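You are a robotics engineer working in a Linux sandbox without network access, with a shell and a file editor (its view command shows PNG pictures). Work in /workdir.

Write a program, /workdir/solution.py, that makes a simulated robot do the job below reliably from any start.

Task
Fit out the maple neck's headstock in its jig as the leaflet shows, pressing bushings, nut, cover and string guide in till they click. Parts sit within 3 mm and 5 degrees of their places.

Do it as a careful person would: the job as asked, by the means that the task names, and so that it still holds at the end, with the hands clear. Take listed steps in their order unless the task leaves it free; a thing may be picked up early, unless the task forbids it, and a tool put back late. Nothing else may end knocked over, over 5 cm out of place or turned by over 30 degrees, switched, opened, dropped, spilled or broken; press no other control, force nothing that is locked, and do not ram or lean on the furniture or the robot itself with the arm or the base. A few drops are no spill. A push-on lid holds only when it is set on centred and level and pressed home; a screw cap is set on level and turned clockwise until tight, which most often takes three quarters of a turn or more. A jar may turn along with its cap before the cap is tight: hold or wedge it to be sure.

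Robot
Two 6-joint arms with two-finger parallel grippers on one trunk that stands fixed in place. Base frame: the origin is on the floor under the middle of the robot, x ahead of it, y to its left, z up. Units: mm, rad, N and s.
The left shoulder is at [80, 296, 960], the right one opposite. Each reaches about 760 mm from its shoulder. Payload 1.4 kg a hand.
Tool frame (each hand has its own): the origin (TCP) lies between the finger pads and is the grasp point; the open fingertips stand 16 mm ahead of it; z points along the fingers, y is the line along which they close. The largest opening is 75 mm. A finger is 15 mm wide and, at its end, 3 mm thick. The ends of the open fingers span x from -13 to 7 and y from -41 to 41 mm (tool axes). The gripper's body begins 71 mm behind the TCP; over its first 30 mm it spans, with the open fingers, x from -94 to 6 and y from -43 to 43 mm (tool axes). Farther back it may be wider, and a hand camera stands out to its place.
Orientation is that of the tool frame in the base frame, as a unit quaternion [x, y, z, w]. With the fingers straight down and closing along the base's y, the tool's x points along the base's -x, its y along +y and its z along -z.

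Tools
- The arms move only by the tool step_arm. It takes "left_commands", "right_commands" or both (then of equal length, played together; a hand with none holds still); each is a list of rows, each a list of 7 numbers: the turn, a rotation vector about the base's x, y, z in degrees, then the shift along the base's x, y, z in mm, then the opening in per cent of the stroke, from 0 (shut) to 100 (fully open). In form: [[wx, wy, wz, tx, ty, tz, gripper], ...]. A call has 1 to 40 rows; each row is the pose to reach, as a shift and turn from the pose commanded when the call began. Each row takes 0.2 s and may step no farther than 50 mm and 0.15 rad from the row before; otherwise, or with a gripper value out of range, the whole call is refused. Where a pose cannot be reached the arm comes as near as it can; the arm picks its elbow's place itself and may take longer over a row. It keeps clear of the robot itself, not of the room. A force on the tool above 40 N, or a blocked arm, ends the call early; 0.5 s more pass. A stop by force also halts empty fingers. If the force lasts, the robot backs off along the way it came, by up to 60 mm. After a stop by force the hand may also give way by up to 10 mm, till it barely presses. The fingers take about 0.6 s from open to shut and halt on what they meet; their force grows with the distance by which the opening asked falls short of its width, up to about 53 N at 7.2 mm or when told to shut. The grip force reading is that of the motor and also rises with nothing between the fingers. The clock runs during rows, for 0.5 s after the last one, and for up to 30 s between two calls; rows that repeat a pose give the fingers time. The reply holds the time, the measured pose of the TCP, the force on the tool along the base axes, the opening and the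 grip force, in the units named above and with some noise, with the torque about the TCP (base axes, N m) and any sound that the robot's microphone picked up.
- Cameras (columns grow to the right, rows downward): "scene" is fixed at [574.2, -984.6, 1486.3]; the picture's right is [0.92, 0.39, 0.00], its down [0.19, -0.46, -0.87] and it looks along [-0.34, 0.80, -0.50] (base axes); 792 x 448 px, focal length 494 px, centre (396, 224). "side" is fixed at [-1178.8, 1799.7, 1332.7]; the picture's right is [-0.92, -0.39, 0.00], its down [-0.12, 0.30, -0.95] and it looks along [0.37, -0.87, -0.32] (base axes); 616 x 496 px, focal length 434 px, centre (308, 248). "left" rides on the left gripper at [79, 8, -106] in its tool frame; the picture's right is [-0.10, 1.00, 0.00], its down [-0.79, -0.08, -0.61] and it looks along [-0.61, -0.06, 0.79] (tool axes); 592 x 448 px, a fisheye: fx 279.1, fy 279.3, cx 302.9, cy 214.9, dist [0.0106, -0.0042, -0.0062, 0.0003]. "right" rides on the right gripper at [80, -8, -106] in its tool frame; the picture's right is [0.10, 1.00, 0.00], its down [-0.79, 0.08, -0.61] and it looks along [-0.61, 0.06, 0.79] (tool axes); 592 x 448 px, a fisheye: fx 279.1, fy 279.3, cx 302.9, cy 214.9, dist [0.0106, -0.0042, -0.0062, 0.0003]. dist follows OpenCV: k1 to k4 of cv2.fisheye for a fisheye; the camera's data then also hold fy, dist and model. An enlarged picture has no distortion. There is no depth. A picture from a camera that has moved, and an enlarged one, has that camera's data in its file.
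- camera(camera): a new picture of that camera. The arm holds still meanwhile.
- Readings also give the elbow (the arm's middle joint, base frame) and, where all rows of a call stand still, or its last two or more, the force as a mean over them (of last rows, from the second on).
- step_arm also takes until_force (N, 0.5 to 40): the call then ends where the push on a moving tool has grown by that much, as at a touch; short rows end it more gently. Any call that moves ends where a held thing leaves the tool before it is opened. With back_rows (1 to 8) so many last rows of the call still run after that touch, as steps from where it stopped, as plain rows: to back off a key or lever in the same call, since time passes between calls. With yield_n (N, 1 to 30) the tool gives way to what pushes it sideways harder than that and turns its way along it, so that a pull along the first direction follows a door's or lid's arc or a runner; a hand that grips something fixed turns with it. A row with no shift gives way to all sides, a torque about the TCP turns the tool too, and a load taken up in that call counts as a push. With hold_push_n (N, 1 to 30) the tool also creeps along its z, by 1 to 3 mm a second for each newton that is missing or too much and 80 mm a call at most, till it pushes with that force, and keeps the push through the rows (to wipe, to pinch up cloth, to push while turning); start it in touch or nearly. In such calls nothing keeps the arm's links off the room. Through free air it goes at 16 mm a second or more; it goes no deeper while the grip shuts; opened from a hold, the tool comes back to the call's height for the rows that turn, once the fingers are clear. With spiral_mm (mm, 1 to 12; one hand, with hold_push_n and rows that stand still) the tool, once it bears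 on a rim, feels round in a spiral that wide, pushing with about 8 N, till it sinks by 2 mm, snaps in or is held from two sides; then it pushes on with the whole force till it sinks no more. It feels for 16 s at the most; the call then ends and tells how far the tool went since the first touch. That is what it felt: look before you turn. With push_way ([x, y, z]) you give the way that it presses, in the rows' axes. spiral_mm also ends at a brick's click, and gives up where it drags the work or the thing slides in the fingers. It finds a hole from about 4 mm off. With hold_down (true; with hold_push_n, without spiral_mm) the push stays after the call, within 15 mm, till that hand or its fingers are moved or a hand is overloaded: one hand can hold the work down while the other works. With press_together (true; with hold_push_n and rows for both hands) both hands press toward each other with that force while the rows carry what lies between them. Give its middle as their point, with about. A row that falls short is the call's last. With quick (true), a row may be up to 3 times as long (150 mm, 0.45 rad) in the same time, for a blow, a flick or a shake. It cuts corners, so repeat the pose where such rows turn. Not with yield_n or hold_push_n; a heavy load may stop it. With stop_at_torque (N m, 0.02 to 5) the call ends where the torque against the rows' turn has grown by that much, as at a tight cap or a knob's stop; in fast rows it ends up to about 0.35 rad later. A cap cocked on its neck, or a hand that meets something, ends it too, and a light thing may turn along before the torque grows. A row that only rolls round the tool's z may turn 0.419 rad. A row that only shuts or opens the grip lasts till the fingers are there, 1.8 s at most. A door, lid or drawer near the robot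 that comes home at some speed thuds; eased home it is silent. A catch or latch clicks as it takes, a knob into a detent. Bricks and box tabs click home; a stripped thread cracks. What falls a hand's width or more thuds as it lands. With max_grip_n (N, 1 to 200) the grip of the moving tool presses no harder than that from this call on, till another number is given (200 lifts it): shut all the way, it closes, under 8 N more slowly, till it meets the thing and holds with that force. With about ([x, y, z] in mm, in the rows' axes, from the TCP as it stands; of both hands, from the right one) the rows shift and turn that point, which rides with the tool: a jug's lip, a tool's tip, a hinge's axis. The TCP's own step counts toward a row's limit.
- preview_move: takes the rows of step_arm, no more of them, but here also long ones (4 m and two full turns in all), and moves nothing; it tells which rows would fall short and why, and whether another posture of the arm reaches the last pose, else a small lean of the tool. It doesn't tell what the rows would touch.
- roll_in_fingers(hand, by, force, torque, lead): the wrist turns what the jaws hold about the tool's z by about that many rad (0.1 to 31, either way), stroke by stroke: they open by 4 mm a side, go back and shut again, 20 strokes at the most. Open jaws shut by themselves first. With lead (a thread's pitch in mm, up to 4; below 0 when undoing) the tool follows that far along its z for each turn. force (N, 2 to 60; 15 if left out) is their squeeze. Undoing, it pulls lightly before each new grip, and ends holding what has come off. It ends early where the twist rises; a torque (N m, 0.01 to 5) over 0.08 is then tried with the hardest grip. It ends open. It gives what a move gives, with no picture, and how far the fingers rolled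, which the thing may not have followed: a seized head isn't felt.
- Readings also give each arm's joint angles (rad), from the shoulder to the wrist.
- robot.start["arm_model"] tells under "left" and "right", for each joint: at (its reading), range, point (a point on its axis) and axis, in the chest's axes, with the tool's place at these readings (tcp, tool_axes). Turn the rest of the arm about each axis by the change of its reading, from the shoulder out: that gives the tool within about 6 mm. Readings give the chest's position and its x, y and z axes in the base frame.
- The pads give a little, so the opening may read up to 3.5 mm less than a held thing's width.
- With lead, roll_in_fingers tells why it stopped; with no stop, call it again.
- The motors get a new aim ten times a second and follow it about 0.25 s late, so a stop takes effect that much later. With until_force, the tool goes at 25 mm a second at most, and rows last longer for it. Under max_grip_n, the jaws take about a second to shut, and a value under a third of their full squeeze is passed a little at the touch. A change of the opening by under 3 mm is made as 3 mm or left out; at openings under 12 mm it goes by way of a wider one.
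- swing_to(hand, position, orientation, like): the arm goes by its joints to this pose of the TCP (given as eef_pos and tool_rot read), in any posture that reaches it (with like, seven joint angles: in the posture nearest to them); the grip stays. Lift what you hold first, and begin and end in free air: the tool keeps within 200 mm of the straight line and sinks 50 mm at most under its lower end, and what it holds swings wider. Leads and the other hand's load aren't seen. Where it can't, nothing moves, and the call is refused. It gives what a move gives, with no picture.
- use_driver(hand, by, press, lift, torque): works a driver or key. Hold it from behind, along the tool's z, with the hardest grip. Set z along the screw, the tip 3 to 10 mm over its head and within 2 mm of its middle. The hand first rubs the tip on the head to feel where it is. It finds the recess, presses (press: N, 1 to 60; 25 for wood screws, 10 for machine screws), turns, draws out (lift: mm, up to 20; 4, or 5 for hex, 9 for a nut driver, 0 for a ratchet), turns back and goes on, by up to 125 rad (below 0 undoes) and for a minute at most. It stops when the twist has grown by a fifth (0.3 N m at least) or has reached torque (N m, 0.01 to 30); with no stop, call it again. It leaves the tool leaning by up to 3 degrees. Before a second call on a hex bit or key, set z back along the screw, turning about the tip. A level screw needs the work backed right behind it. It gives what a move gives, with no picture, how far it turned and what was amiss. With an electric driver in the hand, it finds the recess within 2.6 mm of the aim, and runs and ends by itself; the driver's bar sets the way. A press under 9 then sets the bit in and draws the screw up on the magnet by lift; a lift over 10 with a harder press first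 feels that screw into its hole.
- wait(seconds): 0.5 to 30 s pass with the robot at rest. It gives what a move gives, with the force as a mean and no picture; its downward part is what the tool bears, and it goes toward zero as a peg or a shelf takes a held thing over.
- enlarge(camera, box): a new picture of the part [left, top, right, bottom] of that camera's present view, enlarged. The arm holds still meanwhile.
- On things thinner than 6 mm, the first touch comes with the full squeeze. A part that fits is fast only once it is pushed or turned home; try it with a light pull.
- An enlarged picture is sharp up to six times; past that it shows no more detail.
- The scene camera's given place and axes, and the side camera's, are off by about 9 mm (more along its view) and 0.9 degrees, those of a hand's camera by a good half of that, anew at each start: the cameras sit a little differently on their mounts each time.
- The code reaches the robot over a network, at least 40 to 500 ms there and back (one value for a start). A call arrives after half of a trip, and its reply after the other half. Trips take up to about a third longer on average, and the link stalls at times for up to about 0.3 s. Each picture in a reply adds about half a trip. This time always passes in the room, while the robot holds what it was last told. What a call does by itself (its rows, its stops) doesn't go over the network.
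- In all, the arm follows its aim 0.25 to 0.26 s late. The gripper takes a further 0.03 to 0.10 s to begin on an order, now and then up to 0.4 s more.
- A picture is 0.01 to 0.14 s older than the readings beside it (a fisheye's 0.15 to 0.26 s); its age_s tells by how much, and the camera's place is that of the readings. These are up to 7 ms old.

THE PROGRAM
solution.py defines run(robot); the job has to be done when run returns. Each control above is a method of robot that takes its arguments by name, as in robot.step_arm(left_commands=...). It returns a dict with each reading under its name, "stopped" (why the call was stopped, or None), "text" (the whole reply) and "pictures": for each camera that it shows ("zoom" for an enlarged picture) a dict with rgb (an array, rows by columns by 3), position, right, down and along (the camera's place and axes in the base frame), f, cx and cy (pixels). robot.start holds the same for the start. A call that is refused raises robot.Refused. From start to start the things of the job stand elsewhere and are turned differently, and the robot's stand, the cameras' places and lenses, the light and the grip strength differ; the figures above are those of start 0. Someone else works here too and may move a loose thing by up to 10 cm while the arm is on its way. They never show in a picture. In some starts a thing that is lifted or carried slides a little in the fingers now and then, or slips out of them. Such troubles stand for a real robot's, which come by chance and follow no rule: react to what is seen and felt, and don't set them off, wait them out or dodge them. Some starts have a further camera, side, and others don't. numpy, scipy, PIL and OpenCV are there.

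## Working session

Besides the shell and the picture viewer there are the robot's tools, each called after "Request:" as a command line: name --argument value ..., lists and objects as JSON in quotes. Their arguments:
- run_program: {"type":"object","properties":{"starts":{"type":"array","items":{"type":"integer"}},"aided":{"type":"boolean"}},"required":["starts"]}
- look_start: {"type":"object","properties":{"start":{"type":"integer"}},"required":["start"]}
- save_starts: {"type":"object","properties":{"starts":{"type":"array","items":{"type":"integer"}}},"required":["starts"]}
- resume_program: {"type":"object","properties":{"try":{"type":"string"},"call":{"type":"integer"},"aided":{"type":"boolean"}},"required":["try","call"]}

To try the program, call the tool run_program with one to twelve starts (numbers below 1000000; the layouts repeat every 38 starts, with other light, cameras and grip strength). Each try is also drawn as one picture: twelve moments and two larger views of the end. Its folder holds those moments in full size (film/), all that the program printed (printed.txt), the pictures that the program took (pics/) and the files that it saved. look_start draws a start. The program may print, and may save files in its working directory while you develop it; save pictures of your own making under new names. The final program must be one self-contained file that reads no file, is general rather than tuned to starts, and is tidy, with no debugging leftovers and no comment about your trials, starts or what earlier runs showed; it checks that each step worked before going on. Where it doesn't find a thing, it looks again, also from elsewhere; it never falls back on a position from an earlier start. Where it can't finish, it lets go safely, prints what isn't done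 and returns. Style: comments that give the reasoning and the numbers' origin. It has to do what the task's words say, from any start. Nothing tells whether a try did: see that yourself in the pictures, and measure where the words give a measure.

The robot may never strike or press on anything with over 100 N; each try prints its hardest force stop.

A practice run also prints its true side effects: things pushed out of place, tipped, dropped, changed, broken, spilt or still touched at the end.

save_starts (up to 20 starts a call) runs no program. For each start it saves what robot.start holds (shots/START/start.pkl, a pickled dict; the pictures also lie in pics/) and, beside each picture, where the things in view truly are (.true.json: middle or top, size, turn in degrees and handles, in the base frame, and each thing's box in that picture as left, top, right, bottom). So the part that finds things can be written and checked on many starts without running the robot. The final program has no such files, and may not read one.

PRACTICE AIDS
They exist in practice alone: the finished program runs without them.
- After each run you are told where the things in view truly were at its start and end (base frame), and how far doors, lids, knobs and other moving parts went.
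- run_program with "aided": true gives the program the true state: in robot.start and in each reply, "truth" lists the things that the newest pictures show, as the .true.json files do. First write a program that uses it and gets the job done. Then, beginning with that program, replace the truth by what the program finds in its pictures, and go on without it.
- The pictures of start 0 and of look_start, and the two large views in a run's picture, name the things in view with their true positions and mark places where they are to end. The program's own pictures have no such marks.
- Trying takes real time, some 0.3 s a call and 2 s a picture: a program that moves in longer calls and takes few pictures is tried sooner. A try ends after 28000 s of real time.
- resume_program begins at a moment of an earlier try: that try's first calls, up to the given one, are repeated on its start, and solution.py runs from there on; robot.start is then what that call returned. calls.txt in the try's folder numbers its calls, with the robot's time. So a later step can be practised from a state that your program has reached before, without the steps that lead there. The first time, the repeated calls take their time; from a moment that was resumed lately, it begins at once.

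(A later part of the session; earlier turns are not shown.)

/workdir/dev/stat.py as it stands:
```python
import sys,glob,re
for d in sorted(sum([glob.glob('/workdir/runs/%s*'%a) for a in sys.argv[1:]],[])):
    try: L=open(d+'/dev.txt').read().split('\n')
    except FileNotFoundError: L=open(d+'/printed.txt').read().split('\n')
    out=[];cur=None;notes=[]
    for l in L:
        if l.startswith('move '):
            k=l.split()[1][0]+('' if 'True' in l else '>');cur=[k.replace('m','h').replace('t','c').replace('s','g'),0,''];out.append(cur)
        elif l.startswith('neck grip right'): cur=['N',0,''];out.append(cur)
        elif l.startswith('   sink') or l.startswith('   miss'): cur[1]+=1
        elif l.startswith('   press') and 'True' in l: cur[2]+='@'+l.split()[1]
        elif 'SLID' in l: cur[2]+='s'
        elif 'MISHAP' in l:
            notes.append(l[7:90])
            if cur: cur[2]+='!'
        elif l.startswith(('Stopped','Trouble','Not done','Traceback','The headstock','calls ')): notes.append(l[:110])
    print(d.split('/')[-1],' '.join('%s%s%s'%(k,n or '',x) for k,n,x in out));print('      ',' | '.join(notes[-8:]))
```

Request:
run_program --starts '[608,609,610,611,612,613,614,615,616,617,618,619]' --aided true

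```text
start 608: the program ran to its end; ended at 1716 s after 840 calls; force stops 0; side effects: none; picture: runs/070_start608/film.png
truly, at the start (base frame, mm): fretted maple neck middle [406.0, 137.0, 753.0], turned -90.0 degrees; gold machine head middle [500.0, 94.0, 760.0], turned -75.0 degrees; gold machine head middle [508.0, 4.0, 760.0], turned -113.0 degrees; gold machine head middle [575.0, -28.0, 760.0], turned 179.0 degrees; gold machine head middle [534.0, -140.0, 760.0], turned -105.0 degrees; gold machine head middle [704.0, -242.0, 760.0], turned -175.0 degrees; gold machine head middle [530.0, -186.0, 760.0], turned 97.0 degrees; gold bushing middle [537.0, 444.0, 757.0], turned -85.0 degrees; gold bushing middle [525.0, 413.0, 757.0], turned -90.0 degrees; gold bushing middle [525.0, 376.0, 757.0], turned -90.0 degrees; gold bushing middle [535.0, 343.0, 757.0], turned -84.0 degrees; gold bushing middle [523.0, 311.0, 757.0], turned -77.0 degrees; gold bushing middle [514.0, 262.0, 757.0], turned -92.0 degrees; truss rod cover middle [525.0, 215.0, 753.0], turned -90.0 degrees; silver string guide middle [525.0, 173.0, 753.0], turned -90.0 degrees; white string nut middle [525.0, 137.0, 757.0], turned -90.0 degrees
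truly, at the end (base frame, mm): fretted maple neck middle [624.0, 103.0, 784.0], turned -90.0 degrees; gold machine head middle [659.0, -152.0, 777.0], turned -90.0 degrees; gold machine head middle [659.0, -190.0, 777.0], turned -90.0 degrees; gold machine head middle [591.0, -152.0, 777.0], turned 90.0 degrees; gold machine head middle [659.0, -114.0, 777.0], turned -90.0 degrees; gold machine head middle [591.0, -191.0, 777.0], turned 90.0 degrees; gold machine head middle [591.0, -114.0, 777.0], turned 90.0 degrees; gold bushing middle [603.0, -152.0, 783.0], turned -174.0 degrees; gold bushing middle [645.0, -114.0, 783.0], turned -174.0 degrees; gold bushing middle [645.0, -190.0, 783.0], turned 166.0 degrees; gold bushing middle [603.0, -114.0, 783.0], turned 171.0 degrees; gold bushing middle [603.0, -190.0, 783.0], turned -90.0 degrees; gold bushing middle [645.0, -152.0, 783.0], turned -167.0 degrees; truss rod cover middle [624.0, -76.0, 783.0], turned -90.0 degrees; silver string guide middle [624.0, -133.0, 786.0], turned -122.0 degrees; white string nut middle [624.0, -38.0, 797.0], turned -90.0 degrees
The headstock is fitted out.
calls 840 pics 174 real 1264 s cpu 149 s

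start 609: the program ran to its end; ended at 1434 s after 753 calls; force stops 0; side effects: none; picture: runs/070_start609/film.png
truly, at the start (base frame, mm): fretted maple neck middle [375.0, -33.0, 753.0], turned -88.0 degrees; gold machine head middle [459.0, -73.0, 760.0], turned 143.0 degrees; gold machine head middle [493.0, -153.0, 760.0], turned -99.0 degrees; gold machine head middle [466.0, -207.0, 760.0], turned -97.0 degrees; gold machine head middle [499.0, -258.0, 760.0], turned -122.0 degrees; gold machine head middle [639.0, -431.0, 760.0], turned 34.0 degrees; gold machine head middle [481.0, -359.0, 760.0], turned -99.0 degrees; gold bushing middle [465.0, 310.0, 757.0], turned -96.0 degrees; gold bushing middle [464.0, 259.0, 757.0], turned -92.0 degrees; gold bushing middle [483.0, 220.0, 757.0], turned 16.0 degrees; gold bushing middle [475.0, 189.0, 757.0], turned -90.0 degrees; gold bushing middle [463.0, 145.0, 757.0], turned -84.0 degrees; gold bushing middle [475.0, 115.0, 757.0], turned -90.0 degrees; truss rod cover middle [475.0, 65.0, 753.0], turned -90.0 degrees; silver string guide middle [475.0, 23.0, 753.0], turned -90.0 degrees; white string nut middle [475.0, -13.0, 757.0], turned -90.0 degrees
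truly, at the end (base frame, mm): fretted maple neck middle [575.0, -47.0, 784.0], turned -90.0 degrees; gold machine head middle [541.0, -264.0, 777.0], turned 90.0 degrees; gold machine head middle [609.0, -340.0, 777.0], turned -90.0 degrees; gold machine head middle [609.0, -302.0, 777.0], turned -90.0 degrees; gold machine head middle [541.0, -302.0, 777.0], turned 90.0 degrees; gold machine head middle [541.0, -340.0, 777.0], turned 90.0 degrees; gold machine head middle [609.0, -264.0, 777.0], turned -90.0 degrees; gold bushing middle [554.0, -264.0, 783.0], turned -97.0 degrees; gold bushing middle [596.0, -340.0, 783.0], turned 131.0 degrees; gold bushing middle [554.0, -340.0, 783.0], turned -14.0 degrees; gold bushing middle [554.0, -302.0, 783.0], turned -74.0 degrees; gold bushing middle [596.0, -302.0, 783.0], turned -130.0 degrees; gold bushing middle [596.0, -264.0, 783.0], turned -150.0 degrees; truss rod cover middle [575.0, -226.0, 783.0], turned -90.0 degrees; silver string guide middle [575.0, -283.0, 786.0], turned -135.0 degrees; white string nut middle [575.0, -187.0, 797.0], turned -90.0 degrees
The headstock is fitted out.
calls 753 pics 181 real 1070 s cpu 123 s

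start 610: the program ran to its end; ended at 1902 s after 930 calls; force stops 0; side effects: none; picture: runs/070_start610/film.png
truly, at the start (base frame, mm): fretted maple neck middle [417.0, -57.0, 753.0], turned -92.0 degrees; gold machine head middle [565.0, 137.0, 760.0], turned 175.0 degrees; gold machine head middle [543.0, -101.0, 760.0], turned 167.0 degrees; gold machine head middle [512.0, -13.0, 760.0], turned -131.0 degrees; gold machine head middle [555.0, -394.0, 760.0], turned -144.0 degrees; gold machine head middle [543.0, -184.0, 760.0], turned 16.0 degrees; gold machine head middle [536.0, -269.0, 760.0], turned 109.0 degrees; gold bushing middle [511.0, 359.0, 757.0], turned -85.0 degrees; gold bushing middle [531.0, 308.0, 757.0], turned -77.0 degrees; gold bushing middle [526.0, 269.0, 757.0], turned -88.0 degrees; gold bushing middle [525.0, 239.0, 757.0], turned -90.0 degrees; gold bushing middle [535.0, 207.0, 757.0], turned -81.0 degrees; gold bushing middle [528.0, 157.0, 757.0], turned -87.0 degrees; truss rod cover middle [525.0, 115.0, 753.0], turned -90.0 degrees; silver string guide middle [525.0, 73.0, 753.0], turned -90.0 degrees; white string nut middle [525.0, 37.0, 757.0], turned -90.0 degrees
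truly, at the end (base frame, mm): fretted maple neck middle [625.0, 3.0, 784.0], turned -90.0 degrees; gold machine head middle [591.0, -291.0, 777.0], turned 90.0 degrees; gold machine head middle [591.0, -253.0, 777.0], turned 90.0 degrees; gold machine head middle [659.0, -253.0, 777.0], turned -90.0 degrees; gold machine head middle [659.0, -215.0, 777.0], turned -90.0 degrees; gold machine head middle [659.0, -291.0, 777.0], turned -90.0 degrees; gold machine head middle [591.0, -215.0, 777.0], turned 90.0 degrees; gold bushing middle [646.0, -252.0, 783.0], turned -164.0 degrees; gold bushing middle [646.0, -214.0, 783.0], turned -138.0 degrees; gold bushing middle [604.0, -290.0, 783.0], turned -118.0 degrees; gold bushing middle [604.0, -252.0, 783.0], turned -135.0 degrees; gold bushing middle [604.0, -214.0, 783.0], turned -123.0 degrees; gold bushing middle [646.0, -290.0, 783.0], turned -138.0 degrees; truss rod cover middle [625.0, -176.0, 783.0], turned -90.0 degrees; silver string guide middle [625.0, -233.0, 786.0], turned -135.0 degrees; white string nut middle [625.0, -137.0, 797.0], turned -90.0 degrees
The headstock is fitted out.
calls 930 pics 216 real 1619 s cpu 343 s

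start 611: the program ran to its end; ended at 1685 s after 820 calls; force stops 0; side effects: none; picture: runs/070_start611/film.png
truly, at the start (base frame, mm): fretted maple neck middle [415.0, 17.0, 753.0], turned -91.0 degrees; gold machine head middle [540.0, -34.0, 760.0], turned -6.0 degrees; gold machine head middle [502.0, -92.0, 760.0], turned -88.0 degrees; gold machine head middle [507.0, -156.0, 760.0], turned -99.0 degrees; gold machine head middle [531.0, -198.0, 760.0], turned -89.0 degrees; gold machine head middle [550.0, -254.0, 760.0], turned -53.0 degrees; gold machine head middle [515.0, -380.0, 760.0], turned 90.0 degrees; gold bushing middle [512.0, 362.0, 757.0], turned -92.0 degrees; gold bushing middle [523.0, 326.0, 757.0], turned -98.0 degrees; gold bushing middle [530.0, 295.0, 757.0], turned -95.0 degrees; gold bushing middle [525.0, 239.0, 757.0], turned -89.0 degrees; gold bushing middle [514.0, 202.0, 757.0], turned -96.0 degrees; gold bushing middle [533.0, 168.0, 757.0], turned -83.0 degrees; truss rod cover middle [525.0, 115.0, 753.0], turned -90.0 degrees; silver string guide middle [525.0, 73.0, 753.0], turned -90.0 degrees; white string nut middle [525.0, 37.0, 757.0], turned -90.0 degrees
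truly, at the end (base frame, mm): fretted maple neck middle [624.0, 3.0, 784.0], turned -90.0 degrees; gold machine head middle [591.0, -291.0, 777.0], turned 90.0 degrees; gold machine head middle [659.0, -253.0, 777.0], turned -90.0 degrees; gold machine head middle [659.0, -291.0, 777.0], turned -90.0 degrees; gold machine head middle [659.0, -215.0, 777.0], turned -90.0 degrees; gold machine head middle [591.0, -253.0, 777.0], turned 90.0 degrees; gold machine head middle [591.0, -215.0, 777.0], turned 90.0 degrees; gold bushing middle [603.0, -214.0, 783.0], turned -166.0 degrees; gold bushing middle [603.0, -252.0, 783.0], turned -130.0 degrees; gold bushing middle [603.0, -290.0, 783.0], turned -106.0 degrees; gold bushing middle [645.0, -252.0, 783.0], turned 179.0 degrees; gold bushing middle [645.0, -214.0, 783.0], turned -168.0 degrees; gold bushing middle [645.0, -290.0, 783.0], turned 172.0 degrees; truss rod cover middle [624.0, -176.0, 783.0], turned -90.0 degrees; silver string guide middle [624.0, -233.0, 786.0], turned -135.0 degrees; white string nut middle [624.0, -138.0, 797.0], turned -90.0 degrees
The headstock is fitted out.
calls 820 pics 162 real 1182 s cpu 111 s

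start 612: the program ran to its end; ended at 1638 s after 851 calls; force stops 0; side effects: none; picture: runs/070_start612/film.png
truly, at the start (base frame, mm): fretted maple neck middle [380.0, 52.0, 753.0], turned -90.0 degrees; gold machine head middle [493.0, 11.0, 760.0], turned 142.0 degrees; gold machine head middle [469.0, -43.0, 760.0], turned -100.0 degrees; gold machine head middle [463.0, -97.0, 760.0], turned -88.0 degrees; gold machine head middle [312.0, -87.0, 760.0], turned 175.0 degrees; gold machine head middle [419.0, -328.0, 760.0], turned 145.0 degrees; gold machine head middle [474.0, -198.0, 760.0], turned 96.0 degrees; gold bushing middle [483.0, 404.0, 757.0], turned -85.0 degrees; gold bushing middle [476.0, 371.0, 757.0], turned -101.0 degrees; gold bushing middle [483.0, 320.0, 757.0], turned -92.0 degrees; gold bushing middle [475.0, 289.0, 757.0], turned -90.0 degrees; gold bushing middle [487.0, 255.0, 757.0], turned -93.0 degrees; gold bushing middle [475.0, 215.0, 757.0], turned -90.0 degrees; truss rod cover middle [475.0, 165.0, 753.0], turned -90.0 degrees; silver string guide middle [475.0, 123.0, 753.0], turned -90.0 degrees; white string nut middle [475.0, 87.0, 757.0], turned -90.0 degrees
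truly, at the end (base frame, mm): fretted maple neck middle [574.0, 53.0, 784.0], turned -90.0 degrees; gold machine head middle [541.0, -241.0, 777.0], turned 90.0 degrees; gold machine head middle [609.0, -203.0, 777.0], turned -90.0 degrees; gold machine head middle [609.0, -165.0, 777.0], turned -90.0 degrees; gold machine head middle [541.0, -203.0, 777.0], turned 90.0 degrees; gold machine head middle [609.0, -241.0, 777.0], turned -90.0 degrees; gold machine head middle [541.0, -165.0, 777.0], turned 90.0 degrees; gold bushing middle [595.0, -164.0, 783.0], turned -178.0 degrees; gold bushing middle [553.0, -240.0, 783.0], turned 156.0 degrees; gold bushing middle [553.0, -202.0, 783.0], turned -136.0 degrees; gold bushing middle [553.0, -164.0, 783.0], turned -179.0 degrees; gold bushing middle [595.0, -240.0, 783.0], turned -139.0 degrees; gold bushing middle [595.0, -202.0, 783.0], turned -120.0 degrees; truss rod cover middle [574.0, -126.0, 783.0], turned -90.0 degrees; silver string guide middle [574.0, -183.0, 786.0], turned -121.0 degrees; white string nut middle [574.0, -88.0, 797.0], turned -90.0 degrees
The headstock is fitted out.
calls 851 pics 181 real 1312 s cpu 205 s

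start 613: the program ran to its end; ended at 1525 s after 789 calls; force stops 0; side effects: none; picture: runs/070_start613/film.png
truly, at the start (base frame, mm): fretted maple neck middle [307.0, 2.0, 753.0], turned -90.0 degrees; gold machine head middle [445.0, -334.0, 760.0], turned -18.0 degrees; gold machine head middle [453.0, -18.0, 760.0], turned 96.0 degrees; gold machine head middle [395.0, -259.0, 760.0], turned -86.0 degrees; gold machine head middle [392.0, -187.0, 760.0], turned 165.0 degrees; gold machine head middle [401.0, -122.0, 760.0], turned -62.0 degrees; gold machine head middle [469.0, -120.0, 760.0], turned -167.0 degrees; gold bushing middle [430.0, 362.0, 757.0], turned -78.0 degrees; gold bushing middle [430.0, 326.0, 757.0], turned -86.0 degrees; gold bushing middle [418.0, 292.0, 757.0], turned -94.0 degrees; gold bushing middle [418.0, 246.0, 757.0], turned -94.0 degrees; gold bushing middle [419.0, 209.0, 757.0], turned -96.0 degrees; gold bushing middle [415.0, 155.0, 757.0], turned -96.0 degrees; truss rod cover middle [425.0, 115.0, 753.0], turned -90.0 degrees; silver string guide middle [425.0, 73.0, 753.0], turned -90.0 degrees; white string nut middle [425.0, 37.0, 757.0], turned -90.0 degrees
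truly, at the end (base frame, mm): fretted maple neck middle [524.0, 3.0, 784.0], turned -90.0 degrees; gold machine head middle [559.0, -290.0, 777.0], turned -90.0 degrees; gold machine head middle [491.0, -252.0, 777.0], turned 90.0 degrees; gold machine head middle [559.0, -214.0, 777.0], turned -90.0 degrees; gold machine head middle [491.0, -214.0, 777.0], turned 90.0 degrees; gold machine head middle [559.0, -252.0, 777.0], turned -90.0 degrees; gold machine head middle [491.0, -290.0, 777.0], turned 90.0 degrees; gold bushing middle [503.0, -214.0, 783.0], turned 131.0 degrees; gold bushing middle [503.0, -252.0, 783.0], turned 133.0 degrees; gold bushing middle [503.0, -290.0, 783.0], turned -128.0 degrees; gold bushing middle [545.0, -290.0, 783.0], turned -154.0 degrees; gold bushing middle [545.0, -252.0, 783.0], turned -175.0 degrees; gold bushing middle [545.0, -214.0, 783.0], turned -125.0 degrees; truss rod cover middle [524.0, -176.0, 783.0], turned -90.0 degrees; silver string guide middle [524.0, -233.0, 786.0], turned -133.0 degrees; white string nut middle [524.0, -137.0, 797.0], turned -90.0 degrees
The headstock is fitted out.
calls 789 pics 161 real 1120 s cpu 103 s

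start 614: the program ran to its end; ended at 1720 s after 852 calls; force stops 0; side effects: none; picture: runs/070_start614/film.png
truly, at the start (base frame, mm): fretted maple neck middle [424.0, -28.0, 753.0], turned -93.0 degrees; gold machine head middle [522.0, 28.0, 760.0], turned 149.0 degrees; gold machine head middle [536.0, -42.0, 760.0], turned -130.0 degrees; gold machine head middle [535.0, -105.0, 760.0], turned -87.0 degrees; gold machine head middle [522.0, -143.0, 760.0], turned -82.0 degrees; gold machine head middle [605.0, -316.0, 760.0], turned -76.0 degrees; gold machine head middle [535.0, -246.0, 760.0], turned 132.0 degrees; gold bushing middle [517.0, 399.0, 757.0], turned -92.0 degrees; gold bushing middle [511.0, 366.0, 757.0], turned -92.0 degrees; gold bushing middle [532.0, 325.0, 757.0], turned -93.0 degrees; gold bushing middle [525.0, 289.0, 757.0], turned -90.0 degrees; gold bushing middle [525.0, 252.0, 757.0], turned -90.0 degrees; gold bushing middle [513.0, 219.0, 757.0], turned -86.0 degrees; truss rod cover middle [525.0, 165.0, 753.0], turned -90.0 degrees; silver string guide middle [525.0, 123.0, 753.0], turned -90.0 degrees; white string nut middle [525.0, 87.0, 757.0], turned -90.0 degrees
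truly, at the end (base frame, mm): fretted maple neck middle [625.0, 53.0, 784.0], turned -90.0 degrees; gold machine head middle [591.0, -202.0, 777.0], turned 90.0 degrees; gold machine head middle [591.0, -240.0, 777.0], turned 90.0 degrees; gold machine head middle [659.0, -202.0, 777.0], turned -90.0 degrees; gold machine head middle [659.0, -164.0, 777.0], turned -90.0 degrees; gold machine head middle [659.0, -240.0, 777.0], turned -90.0 degrees; gold machine head middle [591.0, -164.0, 777.0], turned 90.0 degrees; gold bushing middle [603.0, -202.0, 783.0], turned 159.0 degrees; gold bushing middle [603.0, -240.0, 783.0], turned -168.0 degrees; gold bushing middle [645.0, -202.0, 783.0], turned 172.0 degrees; gold bushing middle [645.0, -164.0, 783.0], turned -165.0 degrees; gold bushing middle [603.0, -164.0, 783.0], turned -180.0 degrees; gold bushing middle [645.0, -240.0, 783.0], turned -180.0 degrees; truss rod cover middle [624.0, -126.0, 783.0], turned -90.0 degrees; silver string guide middle [624.0, -183.0, 786.0], turned -135.0 degrees; white string nut middle [625.0, -87.0, 797.0], turned -90.0 degrees
The headstock is fitted out.
calls 852 pics 164 real 1175 s cpu 113 s

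start 615: the program ran to its end; ended at 1374 s after 740 calls; force stops 0; side effects: none; picture: runs/070_start615/film.png
truly, at the start (base frame, mm): fretted maple neck middle [356.0, -10.0, 753.0], turned -90.0 degrees; gold machine head middle [440.0, -75.0, 760.0], turned 11.0 degrees; gold machine head middle [441.0, 4.0, 760.0], turned 75.0 degrees; gold machine head middle [433.0, -139.0, 760.0], turned -82.0 degrees; gold machine head middle [464.0, -190.0, 760.0], turned 115.0 degrees; gold machine head middle [460.0, -272.0, 760.0], turned 10.0 degrees; gold machine head middle [528.0, -369.0, 760.0], turned -35.0 degrees; gold bushing middle [465.0, 355.0, 757.0], turned -84.0 degrees; gold bushing middle [469.0, 321.0, 757.0], turned -104.0 degrees; gold bushing middle [466.0, 274.0, 757.0], turned -90.0 degrees; gold bushing middle [475.0, 239.0, 757.0], turned -90.0 degrees; gold bushing middle [487.0, 208.0, 757.0], turned -89.0 degrees; gold bushing middle [481.0, 157.0, 757.0], turned -86.0 degrees; truss rod cover middle [475.0, 115.0, 753.0], turned -90.0 degrees; silver string guide middle [475.0, 73.0, 753.0], turned -90.0 degrees; white string nut middle [475.0, 37.0, 757.0], turned -90.0 degrees
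truly, at the end (base frame, mm): fretted maple neck middle [575.0, 3.0, 784.0], turned -90.0 degrees; gold machine head middle [609.0, -290.0, 777.0], turned -90.0 degrees; gold machine head middle [541.0, -252.0, 777.0], turned 90.0 degrees; gold machine head middle [609.0, -214.0, 777.0], turned -90.0 degrees; gold machine head middle [541.0, -214.0, 777.0], turned 90.0 degrees; gold machine head middle [541.0, -290.0, 777.0], turned 90.0 degrees; gold machine head middle [609.0, -253.0, 777.0], turned -90.0 degrees; gold bushing middle [595.0, -290.0, 783.0], turned -173.0 degrees; gold bushing middle [553.0, -290.0, 783.0], turned -134.0 degrees; gold bushing middle [595.0, -214.0, 783.0], turned -164.0 degrees; gold bushing middle [595.0, -252.0, 783.0], turned -150.0 degrees; gold bushing middle [553.0, -214.0, 783.0], turned -162.0 degrees; gold bushing middle [553.0, -252.0, 783.0], turned -129.0 degrees; truss rod cover middle [574.0, -176.0, 783.0], turned -91.0 degrees; silver string guide middle [574.0, -233.0, 786.0], turned -133.0 degrees; white string nut middle [575.0, -137.0, 797.0], turned -90.0 degrees
The headstock is fitted out.
calls 740 pics 166 real 1048 s cpu 121 s

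start 616: the program ran to its end; ended at 1315 s after 645 calls; force stops 0; side effects: none; picture: runs/070_start616/film.png
truly, at the start (base frame, mm): fretted maple neck middle [273.0, -46.0, 753.0], turned -90.0 degrees; gold machine head middle [366.0, -180.0, 760.0], turned -64.0 degrees; gold machine head middle [350.0, -118.0, 760.0], turned -170.0 degrees; gold machine head middle [296.0, -419.0, 760.0], turned 89.0 degrees; gold machine head middle [363.0, -255.0, 760.0], turned -81.0 degrees; gold machine head middle [373.0, -324.0, 760.0], turned -87.0 degrees; gold machine head middle [515.0, -427.0, 760.0], turned 115.0 degrees; gold bushing middle [385.0, 303.0, 757.0], turned -98.0 degrees; gold bushing middle [364.0, 261.0, 757.0], turned -93.0 degrees; gold bushing middle [375.0, 226.0, 757.0], turned -90.0 degrees; gold bushing middle [363.0, 193.0, 757.0], turned -85.0 degrees; gold bushing middle [383.0, 149.0, 757.0], turned -78.0 degrees; gold bushing middle [375.0, 115.0, 757.0], turned -90.0 degrees; truss rod cover middle [375.0, 65.0, 753.0], turned -90.0 degrees; silver string guide middle [375.0, 23.0, 753.0], turned -90.0 degrees; white string nut middle [375.0, -13.0, 757.0], turned -90.0 degrees
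truly, at the end (base frame, mm): fretted maple neck middle [475.0, -47.0, 784.0], turned -90.0 degrees; gold machine head middle [509.0, -303.0, 777.0], turned -90.0 degrees; gold machine head middle [441.0, -341.0, 777.0], turned 90.0 degrees; gold machine head middle [441.0, -265.0, 777.0], turned 90.0 degrees; gold machine head middle [509.0, -265.0, 777.0], turned -90.0 degrees; gold machine head middle [509.0, -341.0, 777.0], turned -90.0 degrees; gold machine head middle [441.0, -303.0, 777.0], turned 90.0 degrees; gold bushing middle [454.0, -264.0, 783.0], turned 110.0 degrees; gold bushing middle [454.0, -340.0, 783.0], turned 116.0 degrees; gold bushing middle [454.0, -302.0, 783.0], turned 137.0 degrees; gold bushing middle [496.0, -340.0, 783.0], turned -129.0 degrees; gold bushing middle [496.0, -302.0, 783.0], turned -108.0 degrees; gold bushing middle [496.0, -264.0, 783.0], turned -149.0 degrees; truss rod cover middle [475.0, -226.0, 783.0], turned -89.0 degrees; silver string guide middle [475.0, -283.0, 786.0], turned -134.0 degrees; white string nut middle [475.0, -187.0, 797.0], turned -90.0 degrees
The headstock is fitted out.
calls 645 pics 147 real 964 s cpu 91 s

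start 617: the program ran to its end; ended at 1637 s after 709 calls; force stops 0; side effects: none; picture: runs/070_start617/film.png
truly, at the start (base frame, mm): fretted maple neck middle [277.0, 29.0, 753.0], turned -88.0 degrees; gold machine head middle [418.0, -6.0, 760.0], turned -169.0 degrees; gold machine head middle [376.0, -94.0, 760.0], turned -123.0 degrees; gold machine head middle [293.0, -360.0, 760.0], turned 155.0 degrees; gold machine head middle [377.0, -235.0, 760.0], turned -93.0 degrees; gold machine head middle [411.0, -396.0, 760.0], turned -70.0 degrees; gold machine head middle [386.0, -335.0, 760.0], turned 15.0 degrees; gold bushing middle [383.0, 350.0, 757.0], turned -97.0 degrees; gold bushing middle [361.0, 309.0, 757.0], turned -91.0 degrees; gold bushing middle [375.0, 276.0, 757.0], turned -90.0 degrees; gold bushing middle [367.0, 234.0, 757.0], turned -86.0 degrees; gold bushing middle [367.0, 200.0, 757.0], turned -91.0 degrees; gold bushing middle [375.0, 165.0, 757.0], turned -90.0 degrees; truss rod cover middle [375.0, 115.0, 753.0], turned -90.0 degrees; silver string guide middle [375.0, 73.0, 753.0], turned -90.0 degrees; white string nut middle [375.0, 37.0, 757.0], turned -90.0 degrees
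truly, at the end (base frame, mm): fretted maple neck middle [475.0, 3.0, 784.0], turned -90.0 degrees; gold machine head middle [441.0, -252.0, 777.0], turned 90.0 degrees; gold machine head middle [510.0, -290.0, 777.0], turned -90.0 degrees; gold machine head middle [442.0, -290.0, 777.0], turned 90.0 degrees; gold machine head middle [509.0, -214.0, 777.0], turned -90.0 degrees; gold machine head middle [509.0, -252.0, 777.0], turned -90.0 degrees; gold machine head middle [441.0, -214.0, 777.0], turned 90.0 degrees; gold bushing middle [454.0, -252.0, 783.0], turned 117.0 degrees; gold bushing middle [497.0, -290.0, 783.0], turned 119.0 degrees; gold bushing middle [454.0, -214.0, 783.0], turned 105.0 degrees; gold bushing middle [455.0, -290.0, 783.0], turned 107.0 degrees; gold bushing middle [496.0, -252.0, 783.0], turned -177.0 degrees; gold bushing middle [496.0, -214.0, 783.0], turned -149.0 degrees; truss rod cover middle [475.0, -176.0, 783.0], turned -89.0 degrees; silver string guide middle [475.0, -233.0, 786.0], turned -120.0 degrees; white string nut middle [475.0, -137.0, 797.0], turned -90.0 degrees
The headstock is fitted out.
calls 709 pics 154 real 1113 s cpu 99 s

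start 618: the program ran to its end; ended at 1862 s after 799 calls; force stops 0; side effects: none; picture: runs/070_start618/film.png
truly, at the start (base frame, mm): fretted maple neck middle [378.0, -29.0, 753.0], turned -91.0 degrees; gold machine head middle [512.0, 14.0, 760.0], turned -173.0 degrees; gold machine head middle [463.0, 9.0, 760.0], turned 148.0 degrees; gold machine head middle [480.0, -121.0, 760.0], turned -121.0 degrees; gold machine head middle [479.0, -189.0, 760.0], turned 140.0 degrees; gold machine head middle [465.0, -55.0, 760.0], turned 98.0 degrees; gold machine head middle [601.0, -330.0, 760.0], turned -103.0 degrees; gold bushing middle [475.0, 414.0, 757.0], turned -94.0 degrees; gold bushing middle [488.0, 381.0, 757.0], turned -86.0 degrees; gold bushing middle [472.0, 339.0, 757.0], turned -87.0 degrees; gold bushing middle [483.0, 301.0, 757.0], turned -82.0 degrees; gold bushing middle [469.0, 257.0, 757.0], turned -84.0 degrees; gold bushing middle [486.0, 220.0, 757.0], turned -89.0 degrees; truss rod cover middle [475.0, 165.0, 753.0], turned -90.0 degrees; silver string guide middle [475.0, 123.0, 753.0], turned -90.0 degrees; white string nut middle [475.0, 87.0, 757.0], turned -90.0 degrees
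truly, at the end (base frame, mm): fretted maple neck middle [574.0, 53.0, 784.0], turned -90.0 degrees; gold machine head middle [541.0, -241.0, 777.0], turned 90.0 degrees; gold machine head middle [541.0, -203.0, 777.0], turned 90.0 degrees; gold machine head middle [609.0, -203.0, 777.0], turned -90.0 degrees; gold machine head middle [609.0, -241.0, 777.0], turned -90.0 degrees; gold machine head middle [541.0, -165.0, 777.0], turned 90.0 degrees; gold machine head middle [609.0, -165.0, 777.0], turned -90.0 degrees; gold bushing middle [595.0, -240.0, 783.0], turned 100.0 degrees; gold bushing middle [553.0, -164.0, 783.0], turned -144.0 degrees; gold bushing middle [553.0, -240.0, 783.0], turned -86.0 degrees; gold bushing middle [553.0, -202.0, 783.0], turned 165.0 degrees; gold bushing middle [595.0, -164.0, 783.0], turned -167.0 degrees; gold bushing middle [595.0, -202.0, 783.0], turned 168.0 degrees; truss rod cover middle [574.0, -126.0, 783.0], turned -90.0 degrees; silver string guide middle [574.0, -183.0, 786.0], turned -120.0 degrees; white string nut middle [574.0, -88.0, 797.0], turned -90.0 degrees
The headstock is fitted out.
calls 799 pics 164 real 1221 s cpu 117 s

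start 619: the program ran to its end; ended at 1284 s after 685 calls; force stops 0; side effects: none; picture: runs/070_start619/film.png
truly, at the start (base frame, mm): fretted maple neck middle [317.0, -125.0, 753.0], turned -92.0 degrees; gold machine head middle [441.0, -124.0, 760.0], turned -30.0 degrees; gold machine head middle [395.0, -211.0, 760.0], turned -9.0 degrees; gold machine head middle [449.0, -223.0, 760.0], turned -113.0 degrees; gold machine head middle [430.0, -288.0, 760.0], turned -102.0 degrees; gold machine head middle [421.0, -505.0, 760.0], turned -119.0 degrees; gold machine head middle [409.0, -346.0, 760.0], turned -157.0 degrees; gold bushing middle [434.0, 245.0, 757.0], turned -94.0 degrees; gold bushing middle [425.0, 213.0, 757.0], turned -90.0 degrees; gold bushing middle [425.0, 176.0, 757.0], turned -90.0 degrees; gold bushing middle [425.0, 139.0, 757.0], turned -90.0 degrees; gold bushing middle [419.0, 107.0, 757.0], turned -98.0 degrees; gold bushing middle [432.0, 68.0, 757.0], turned -88.0 degrees; truss rod cover middle [425.0, 15.0, 753.0], turned -90.0 degrees; silver string guide middle [425.0, -27.0, 753.0], turned -90.0 degrees; white string nut middle [425.0, -66.0, 757.0], turned -92.0 degrees
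truly, at the end (base frame, mm): fretted maple neck middle [524.0, -97.0, 784.0], turned -90.0 degrees; gold machine head middle [559.0, -391.0, 777.0], turned -90.0 degrees; gold machine head middle [491.0, -315.0, 777.0], turned 90.0 degrees; gold machine head middle [491.0, -391.0, 777.0], turned 90.0 degrees; gold machine head middle [559.0, -353.0, 777.0], turned -90.0 degrees; gold machine head middle [559.0, -315.0, 777.0], turned -90.0 degrees; gold machine head middle [491.0, -353.0, 777.0], turned 90.0 degrees; gold bushing middle [503.0, -390.0, 783.0], turned -168.0 degrees; gold bushing middle [503.0, -352.0, 783.0], turned 150.0 degrees; gold bushing middle [503.0, -314.0, 783.0], turned 165.0 degrees; gold bushing middle [545.0, -352.0, 783.0], turned -180.0 degrees; gold bushing middle [545.0, -390.0, 783.0], turned -146.0 degrees; gold bushing middle [545.0, -314.0, 783.0], turned -88.0 degrees; truss rod cover middle [524.0, -276.0, 783.0], turned -90.0 degrees; silver string guide middle [524.0, -333.0, 786.0], turned -122.0 degrees; white string nut middle [524.0, -238.0, 797.0], turned -90.0 degrees
The headstock is fitted out.
calls 685 pics 152 real 975 s cpu 94 s
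```

```bash
cd /workdir && python3 dev/stat.py 070 | head -80; wc -l dev/src/*
```

```text
070_start608 h1 h1 h1 h1 h1 h> h1 N2 b> b2@25 b> b1@25 b> b2@19 b> b1@25 b> b2@25 b> b1@19 n> n1@14 c> c1@14 g5@14
       The headstock is fitted out. | calls 840 pics 174 real 1264 s cpu 149 s
070_start609 h1 h1 h1 h1 h1 h1 N! N4 b1@19 b1@19 b> b1@19 b> b! b1@19 b> b1@19 b> b1@19 n1@14 c1@9 g1@9
       a move was stopped: stopped in row 5 (right hand): the held thing left the tool; th | the bushing is no longer where it was | The headstock is fitted out. | calls 753 pics 181 real 1070 s cpu 123 s
070_start610 h1 h1 h1 h1 h1 h> h1 N2 b> b1@19 b> b2@19 b> b1@19 b> b! b1@14 b> b1@25 b> b2@19 n2@19 c> c1@14 g1@14
       the bushing is no longer where it was | The headstock is fitted out. | calls 930 pics 216 real 1619 s cpu 343 s
070_start611 h1 h1 h1 h1 h1 h1 N2 b> b2@25 b> b2@25 b> b1@25 b> b1@19 b> b3@25 b> b1@19 n2@19 c> c1@19 g1@14
       The headstock is fitted out. | calls 820 pics 162 real 1182 s cpu 111 s
070_start612 h1 h1 h1 h1 h1 h1 N2 b> b3@14 b> b2@19 b> b3@19 b> b3@19 b> b1@19 b> b3@19 n1@19 c> c1@14 g2@9
       The headstock is fitted out. | calls 851 pics 181 real 1312 s cpu 205 s
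070_start613 h1 h1 h1 h1 h1 h1 N2 b1@19 b> b1@19 b> b3@14 b> b4@19 b> b3@19 b> b2@19 n1@14 c1@14 g1@14
       The headstock is fitted out. | calls 789 pics 161 real 1120 s cpu 103 s
070_start614 h1 h1 h1 h1 h1 h1 N2 b> b2@19 b> b2@19 b> b1@19 b> b3@19 b> b2@19 b> b2@19 n2@9 c> c1@19 g1@9
       The headstock is fitted out. | calls 852 pics 164 real 1175 s cpu 113 s
070_start615 h1 h1 h1 h1 h1 h1 N1 b> b2@25 b> b! b1@19 b> b1@25 b> b1@25 b> b1@25 b> b1@19 n1@19 c1@14 g1@14
       the bushing is no longer where it was | The headstock is fitted out. | calls 740 pics 166 real 1048 s cpu 121 s
070_start616 h1 h1 h1 h1 h1 h1 N1 b1@25 b1@19 b1@19 b> b1@25 b> b1@25 b> b1@25 n1@14 c1@19 g1@14
       The headstock is fitted out. | calls 645 pics 147 real 964 s cpu 91 s
070_start617 h1 h1 h1 h1 h1 h1 N4 b1@19 b1@14 b> b1@19 b> b2@19 b> b1@19 b> b2@25 n1@14 c1@19 g1@14
       The headstock is fitted out. | calls 709 pics 154 real 1113 s cpu 99 s
070_start618 h1 h1 h1 h1 h1 h1 N4 b> b2@19 b> b1@19 b> b1@19 b> b2@19 b> b2@14 b> b1@19 n2@19 c> c2@14 g1@14
       The headstock is fitted out. | calls 799 pics 164 real 1221 s cpu 117 s
070_start619 h1 h1 h1 h3 h1 h1 N1 b1@19 b1@14 b1@19 b> b1@19 b> b1@19 b> b1@19 n2@14 c1@14 g2@14
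       The headstock is fitted out. | calls 685 pics 152 real 975 s cpu 94 s
   124 dev/src/a_geom.py
   179 dev/src/b_shapes.py
   205 dev/src/c_vision.py
   425 dev/src/d_arm.py
   449 dev/src/e_world.py
   255 dev/src/f_job.py
   389 dev/src/g_hands.py
   283 dev/src/h_neck.py
   100 dev/src/i_run.py
  2409 total
```

```bash
cd /workdir && cut -c1-170 runs/070_start610/dev.txt | grep -n -i -E "no longer|hunt|scan|propped|right|lost|slip|tight" | head -60; echo; cut -c1-170 runs/070_start612/dev.txt | grep -n -i -E "no longer|hunt|scan|propped|right|lost|slip|tight" | head -40
```

```text
2:sight right (0, 20, 14.0) 25 -40 [ 1.58 -1.08 -0.41] 1.00 335
3:sight right (0, 20, 14.0) 0 50 [-1.3   0.32 -0.38] 1.00 319
4:sight right (0, 80, 14.0) 30 0 [-0.24  0.34  0.38] 1.00 259
5:sight right (0, 100, 14.0) 15 80 [0.88 0.76 0.33] 0.98 200
6:sight right (0, 20, 14.0) 10 -80 [ 0.22 -0.8   0.13] 0.99 346
7:sight right (0, 260, 26.0) 25 -40 [-0.34  0.05  0.64] 0.98 141
9:sight right (0, 0, 22.0) 35 -35 [ 0.23 -0.41 -0.21] 0.98 526
10:sight right (0, 0, 22.0) 30 40 [ 0.08 -0.58  0.57] 0.96 528
11:sight right (0, 0, 22.0) 30 0 [ 0.05  0.1  -0.29] 0.98 530
12:sight right (0, 0, 22.0) 10 0 [-0.45 -0.22 -0.14] 0.98 530
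35:scan right [ 528.58 -200.8   740.  ] 10
46:scan right [ 525.46 -100.85  740.  ] 10
57:scan right [ 531.71 -300.75  740.  ] 10
67:scan left [519.21  99.05 740.  ] 10
79:move machine head [ 556.04 -370.13  740.01    0.04   -0.05  -52.16] cost 1.37 right [ 649.56 -199.01  756.88   -0.02   -0.08    1.79] True tilt 35 lean 0
89:   right  [-0.9  -1.57 -4.89] [-0.26  0.64 -0.15]
93:move machine head [500.23   6.8  739.98   0.03  -0.01 -39.6 ] cost 1.41 right [ 650.75 -237.    756.89   -0.02   -0.08    1.79] True tilt 35 lean 0
103:   right  [-0.8  -2.2  -5.58] [-0.05 -0.07 -0.07]
107:move machine head [ 550.01 -183.36  740.03   -0.14   -0.08  108.27] cost 1.47 right [ 651.94 -274.98  756.9    -0.02   -0.08    1.79] True tilt 35 lean 0
117:   right  [-0.04 -1.21 -6.22] [ 0.06 -0.28 -0.14]
121:move machine head [ 552.9  -251.89  739.97   -0.01    0.01 -159.25] cost 0.51 right [ 607.58 -200.33  756.81    0.13   -0.03 -178.21] True tilt 25 lean 0
131:   right  [ 3.51 -1.62 -3.05] [ 0.02 -0.65  0.05]
135:move machine head [ 545.68  -75.75  739.96    0.03    0.07 -101.8 ] cost 0.54 right [ 608.77 -238.31  756.83    0.13   -0.03 -178.21] True tilt 25 lean 0
145:   right  [ 0.77 -1.14 -5.25] [ 0.07 -0.18  0.09]
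154:move machine head [ 506.05  -20.25  739.62   -0.     -0.   -135.  ] cost 0.51 right [ 609.96 -276.29  756.84    0.13   -0.03 -178.21] True tilt 25 lean 0
164:   right  [ 0.73 -1.14 -5.01] [-0.19 -0.03 -0.06]
177:neck grip right roll 16 y 128 tilt 35 room 0.32
180:   neck right [ 1.13 -0.84  0.1   0.24 -0.21  0.  ] 0.98 187 w 62.0
184:   neck right [ 1.17 -0.27  0.17  0.15  0.07 -0.06] 0.96 147 w 43.2
188:   neck right [ 0.01  0.    0.    0.02 -0.   -0.01] 0.96 147 w 43.2
192:   neck right [ 0.02 -0.01  0.01 -0.36 -0.04 -0.12] 0.96 150 w 43.2
200:   neck right [ 0.04  0.03 -0.21  0.82 -0.08  0.22] 0.96 149 w 43.2
202:   neck right [ 0.01  0.01  0.    0.05  0.01 -0.01] 0.96 148 w 43.2
205:   neck right [ 0.01 -0.01  0.01 -0.25 -0.03 -0.08] 0.96 149 w 43.2
208:   neck right [-0.02  0.02 -0.02  0.32  0.04  0.12] 0.89 148 w 43.2
211:   neck right [ 0.   -0.01  0.03 -0.38 -0.01 -0.13] 0.91 149 w 43.2
214:   neck right [-0.05 -0.01  0.08 -0.28  0.02 -0.06] 0.90 149 w 43.2
217:   neck right [ 0.02  0.01  0.02 -0.09  0.03 -0.04] 0.91 150 w 43.2
232:move bushing [405.68  -0.45 739.46   0.     0.   -30.  ] cost 1.41 right [ 648.61 -199.18  778.44    0.07   -0.05  -58.16] True tilt 35 lean 0
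243:   right  [ 1.   -0.16 -1.54] [-0.09 -0.23  0.01]
264:move bushing [405.14   1.32 739.46   0.     0.   -30.  ] cost 0.89 right [ 649.83 -237.16  778.42    0.08   -0.04  -73.16] True tilt 30 lean 0
275:   right  [  2.33 -10.18 -13.43] [-2.22 -0.38 -0.34]
284:   right  [ 1.32  1.36 -1.87] [ 0.49 -0.41  0.07]
305:move bushing [405.08   1.92 739.46   0.     0.     0.  ] cost 0.88 right [ 651.05 -275.14  778.41    0.06   -0.06  -43.16] True tilt 30 lean 0
316:   right  [  0.69  -1.14 -12.41] [-0.41  0.27 -0.1 ]
337:move bushing [404.48   0.66 739.46   0.     0.   -60.  ] cost 0.57 right [ 606.63 -200.53  778.39    0.09   -0.03 -103.16] True tilt 25 lean 0
340:MISHAP the bushing is no longer where it was
341:scan left [404.48   0.66 740.  ] 10
351:move bushing [466.71 -37.37 740.    -0.04   0.01  -0.  ] cost 0.81 right [ 606.63 -200.53  778.39    0.02   -0.08   16.84] True tilt 25 lean 0
362:   right  [ -0.14   1.07 -10.94] [ 0.38 -0.12 -0.03]
382:move bushing [406.98   0.35 739.46   0.     0.     0.  ] cost 0.59 right [ 607.85 -238.51  778.37    0.06   -0.06  -43.16] True tilt 25 lean 0
393:   right  [ 1.31 -0.59 -9.87] [-0.15 -0.38 -0.16]
415:move bushing [405.06   0.87 739.46   0.     0.    15.  ] cost 0.53 right [ 609.07 -276.49  778.35    0.05   -0.07  -28.16] True tilt 20 lean 0
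426:   right  [-4.69 -2.42 -1.92] [-0.2   0.8   0.19]
435:   right  [  0.03   0.51 -11.17] [ 0.24 -0.03  0.18]
462:move nut [521.42  49.   751.84  -0.     0.1    1.85] cost 1.38 right [ 625.14 -123.2   791.75    0.03   -0.08    1.84] True tilt 35 lean 0
472:   right  [-2.73  2.69 -3.93] [-0.06  0.02  0.12]
480:   right  [-3.11  1.44 -3.69] [0.1  0.55 0.4 ]
511:move truss rod cover [406.77 -23.   739.47   0.     0.     0.  ] cost 2.77 right [ 626.4  -161.87  777.34    0.03   -0.08    1.84] True tilt 30 lean 0
521:   right  [-1.59  1.01 -6.22] [0.1  0.1  0.22]

2:sight right (0, 20, 14.0) 25 -40 [-3.1   3.3  -0.93] 1.00 335
3:sight right (0, 20, 14.0) 0 50 [-0.96  0.23  0.91] 1.00 318
4:sight right (0, 80, 14.0) 30 0 [-0.93 -0.73  0.46] 1.00 266
5:sight right (0, 100, 14.0) 15 80 [0.88 0.98 0.33] 1.00 225
6:sight right (0, 20, 14.0) 10 -80 [ 0.33 -0.73  0.66] 1.00 346
7:sight right (0, 260, 26.0) 25 -40 [-0.69 -0.27  1.04] 0.98 143
9:sight right (0, 0, 22.0) 35 -35 [-0.02 -0.54 -0.49] 0.95 530
10:sight right (0, 0, 22.0) 30 40 [-0.08 -0.1   0.06] 0.96 526
11:sight right (0, 0, 22.0) 30 0 [-0.08 -0.24 -0.32] 0.96 530
12:sight right (0, 0, 22.0) 10 0 [ 0.27  0.22 -0.2 ] 0.98 530
35:scan right [ 471.65 -175.02  740.  ] 10
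45:scan right [473.94 -75.05 740.  ] 10
56:scan right [ 469.36 -274.99  740.  ] 10
59:move machine head [ 449.25 -108.06  739.99   -0.06   -0.01    1.07] cost 0.48 right [ 592.55 -179.78  756.75   -0.01   -0.08   -1.31] True tilt 20 lean 0
69:   right  [-0.82 -1.05 -5.74] [-0.04  0.27  0.02]
73:move machine head [456.95 -51.95 740.     0.1    0.01 -11.63] cost 0.30 right [ 591.68 -217.77  756.76   -0.01   -0.08   -1.31] True tilt 20 lean 0
83:   right  [-1.21 -1.27 -5.68] [ 0.09  0.08 -0.01]
87:move machine head [ 419.83 -327.45  739.98    0.11   -0.03 -126.22] cost 0.43 right [ 590.81 -255.76  756.77   -0.01   -0.08   -1.31] True tilt 20 lean 0
97:   right  [-1.43 -1.64 -5.95] [ 0.13  0.29 -0.26]
101:move machine head [ 484.03 -208.81  740.      0.12    0.01 -175.8 ] cost 0.13 right [ 550.56 -178.82  756.7    -0.12    0.02  178.69] True tilt 15 lean 0
111:   right  [ 0.95 -1.37 -5.56] [ 0.27 -0.13  0.07]
115:move machine head [313.06 -82.31 739.99  -0.16   0.18 -96.8 ] cost 0.06 right [ 549.69 -216.81  756.71   -0.12    0.02  178.69] True tilt 10 lean 0
125:   right  [ 0.81 -0.86 -5.86] [-0.14  0.03 -0.02]
129:move machine head [ 503.14    9.09  739.98   -0.15   -0.03 -129.25] cost 0.29 right [ 548.82 -254.8   756.72   -0.12    0.02  178.69] True tilt 20 lean 0
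139:   right  [-1.03 -1.2  -4.84] [ 0.02 -0.02  0.03]
152:neck grip right roll 6 y 135 tilt 30 room 0.34
155:   neck right [ 1.46 -0.76  0.84  0.   -0.05 -0.04] 0.89 163 w 61.4
159:   neck right [-0.13  0.77 -0.88  0.37 -0.08 -0.18] 0.96 119 w 43.7
163:   neck right [-0.06 -0.   -0.02  0.09  0.14  0.07] 0.95 119 w 43.7
167:   neck right [ 0.05  0.01 -0.03  0.04 -0.13 -0.04] 0.95 120 w 43.7
175:   neck right [ 0.04 -0.   -0.19  0.42 -0.13  0.04] 0.99 120 w 43.7
177:   neck right [-0.03  0.01  0.01 -0.01  0.02  0.03] 0.97 121 w 43.7
180:   neck right [ 0.02  0.    0.1  -0.23 -0.01 -0.01] 0.98 120 w 43.7
183:   neck right [-0.02  0.02 -0.11  0.2   0.1   0.05] 0.96 121 w 43.7
186:   neck right [-0.01  0.01 -0.03 -0.15 -0.01 -0.01] 0.85 120 w 43.7
201:move bushing [359.23   7.23 739.4    0.     0.   -60.  ] cost 0.39 right [ 591.97 -180.11  778.41    0.24    0.02  -91.33] True tilt 20 lean 0
212:   right  [ 0.5  -1.69 -2.32] [-0.27 -0.09  0.05]
221:   right  [-0.03 -1.43 -1.97] [-0.3   0.05  0.03]
230:   right  [ -0.44  -0.85 -13.1 ] [-0.54  0.03  0.35]
251:move bushing [359.33   8.05 739.4    0.     0.   -30.  ] cost 0.40 right [ 591.09 -218.1   778.3     0.19   -0.09  -31.33] True tilt 20 lean 0
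```

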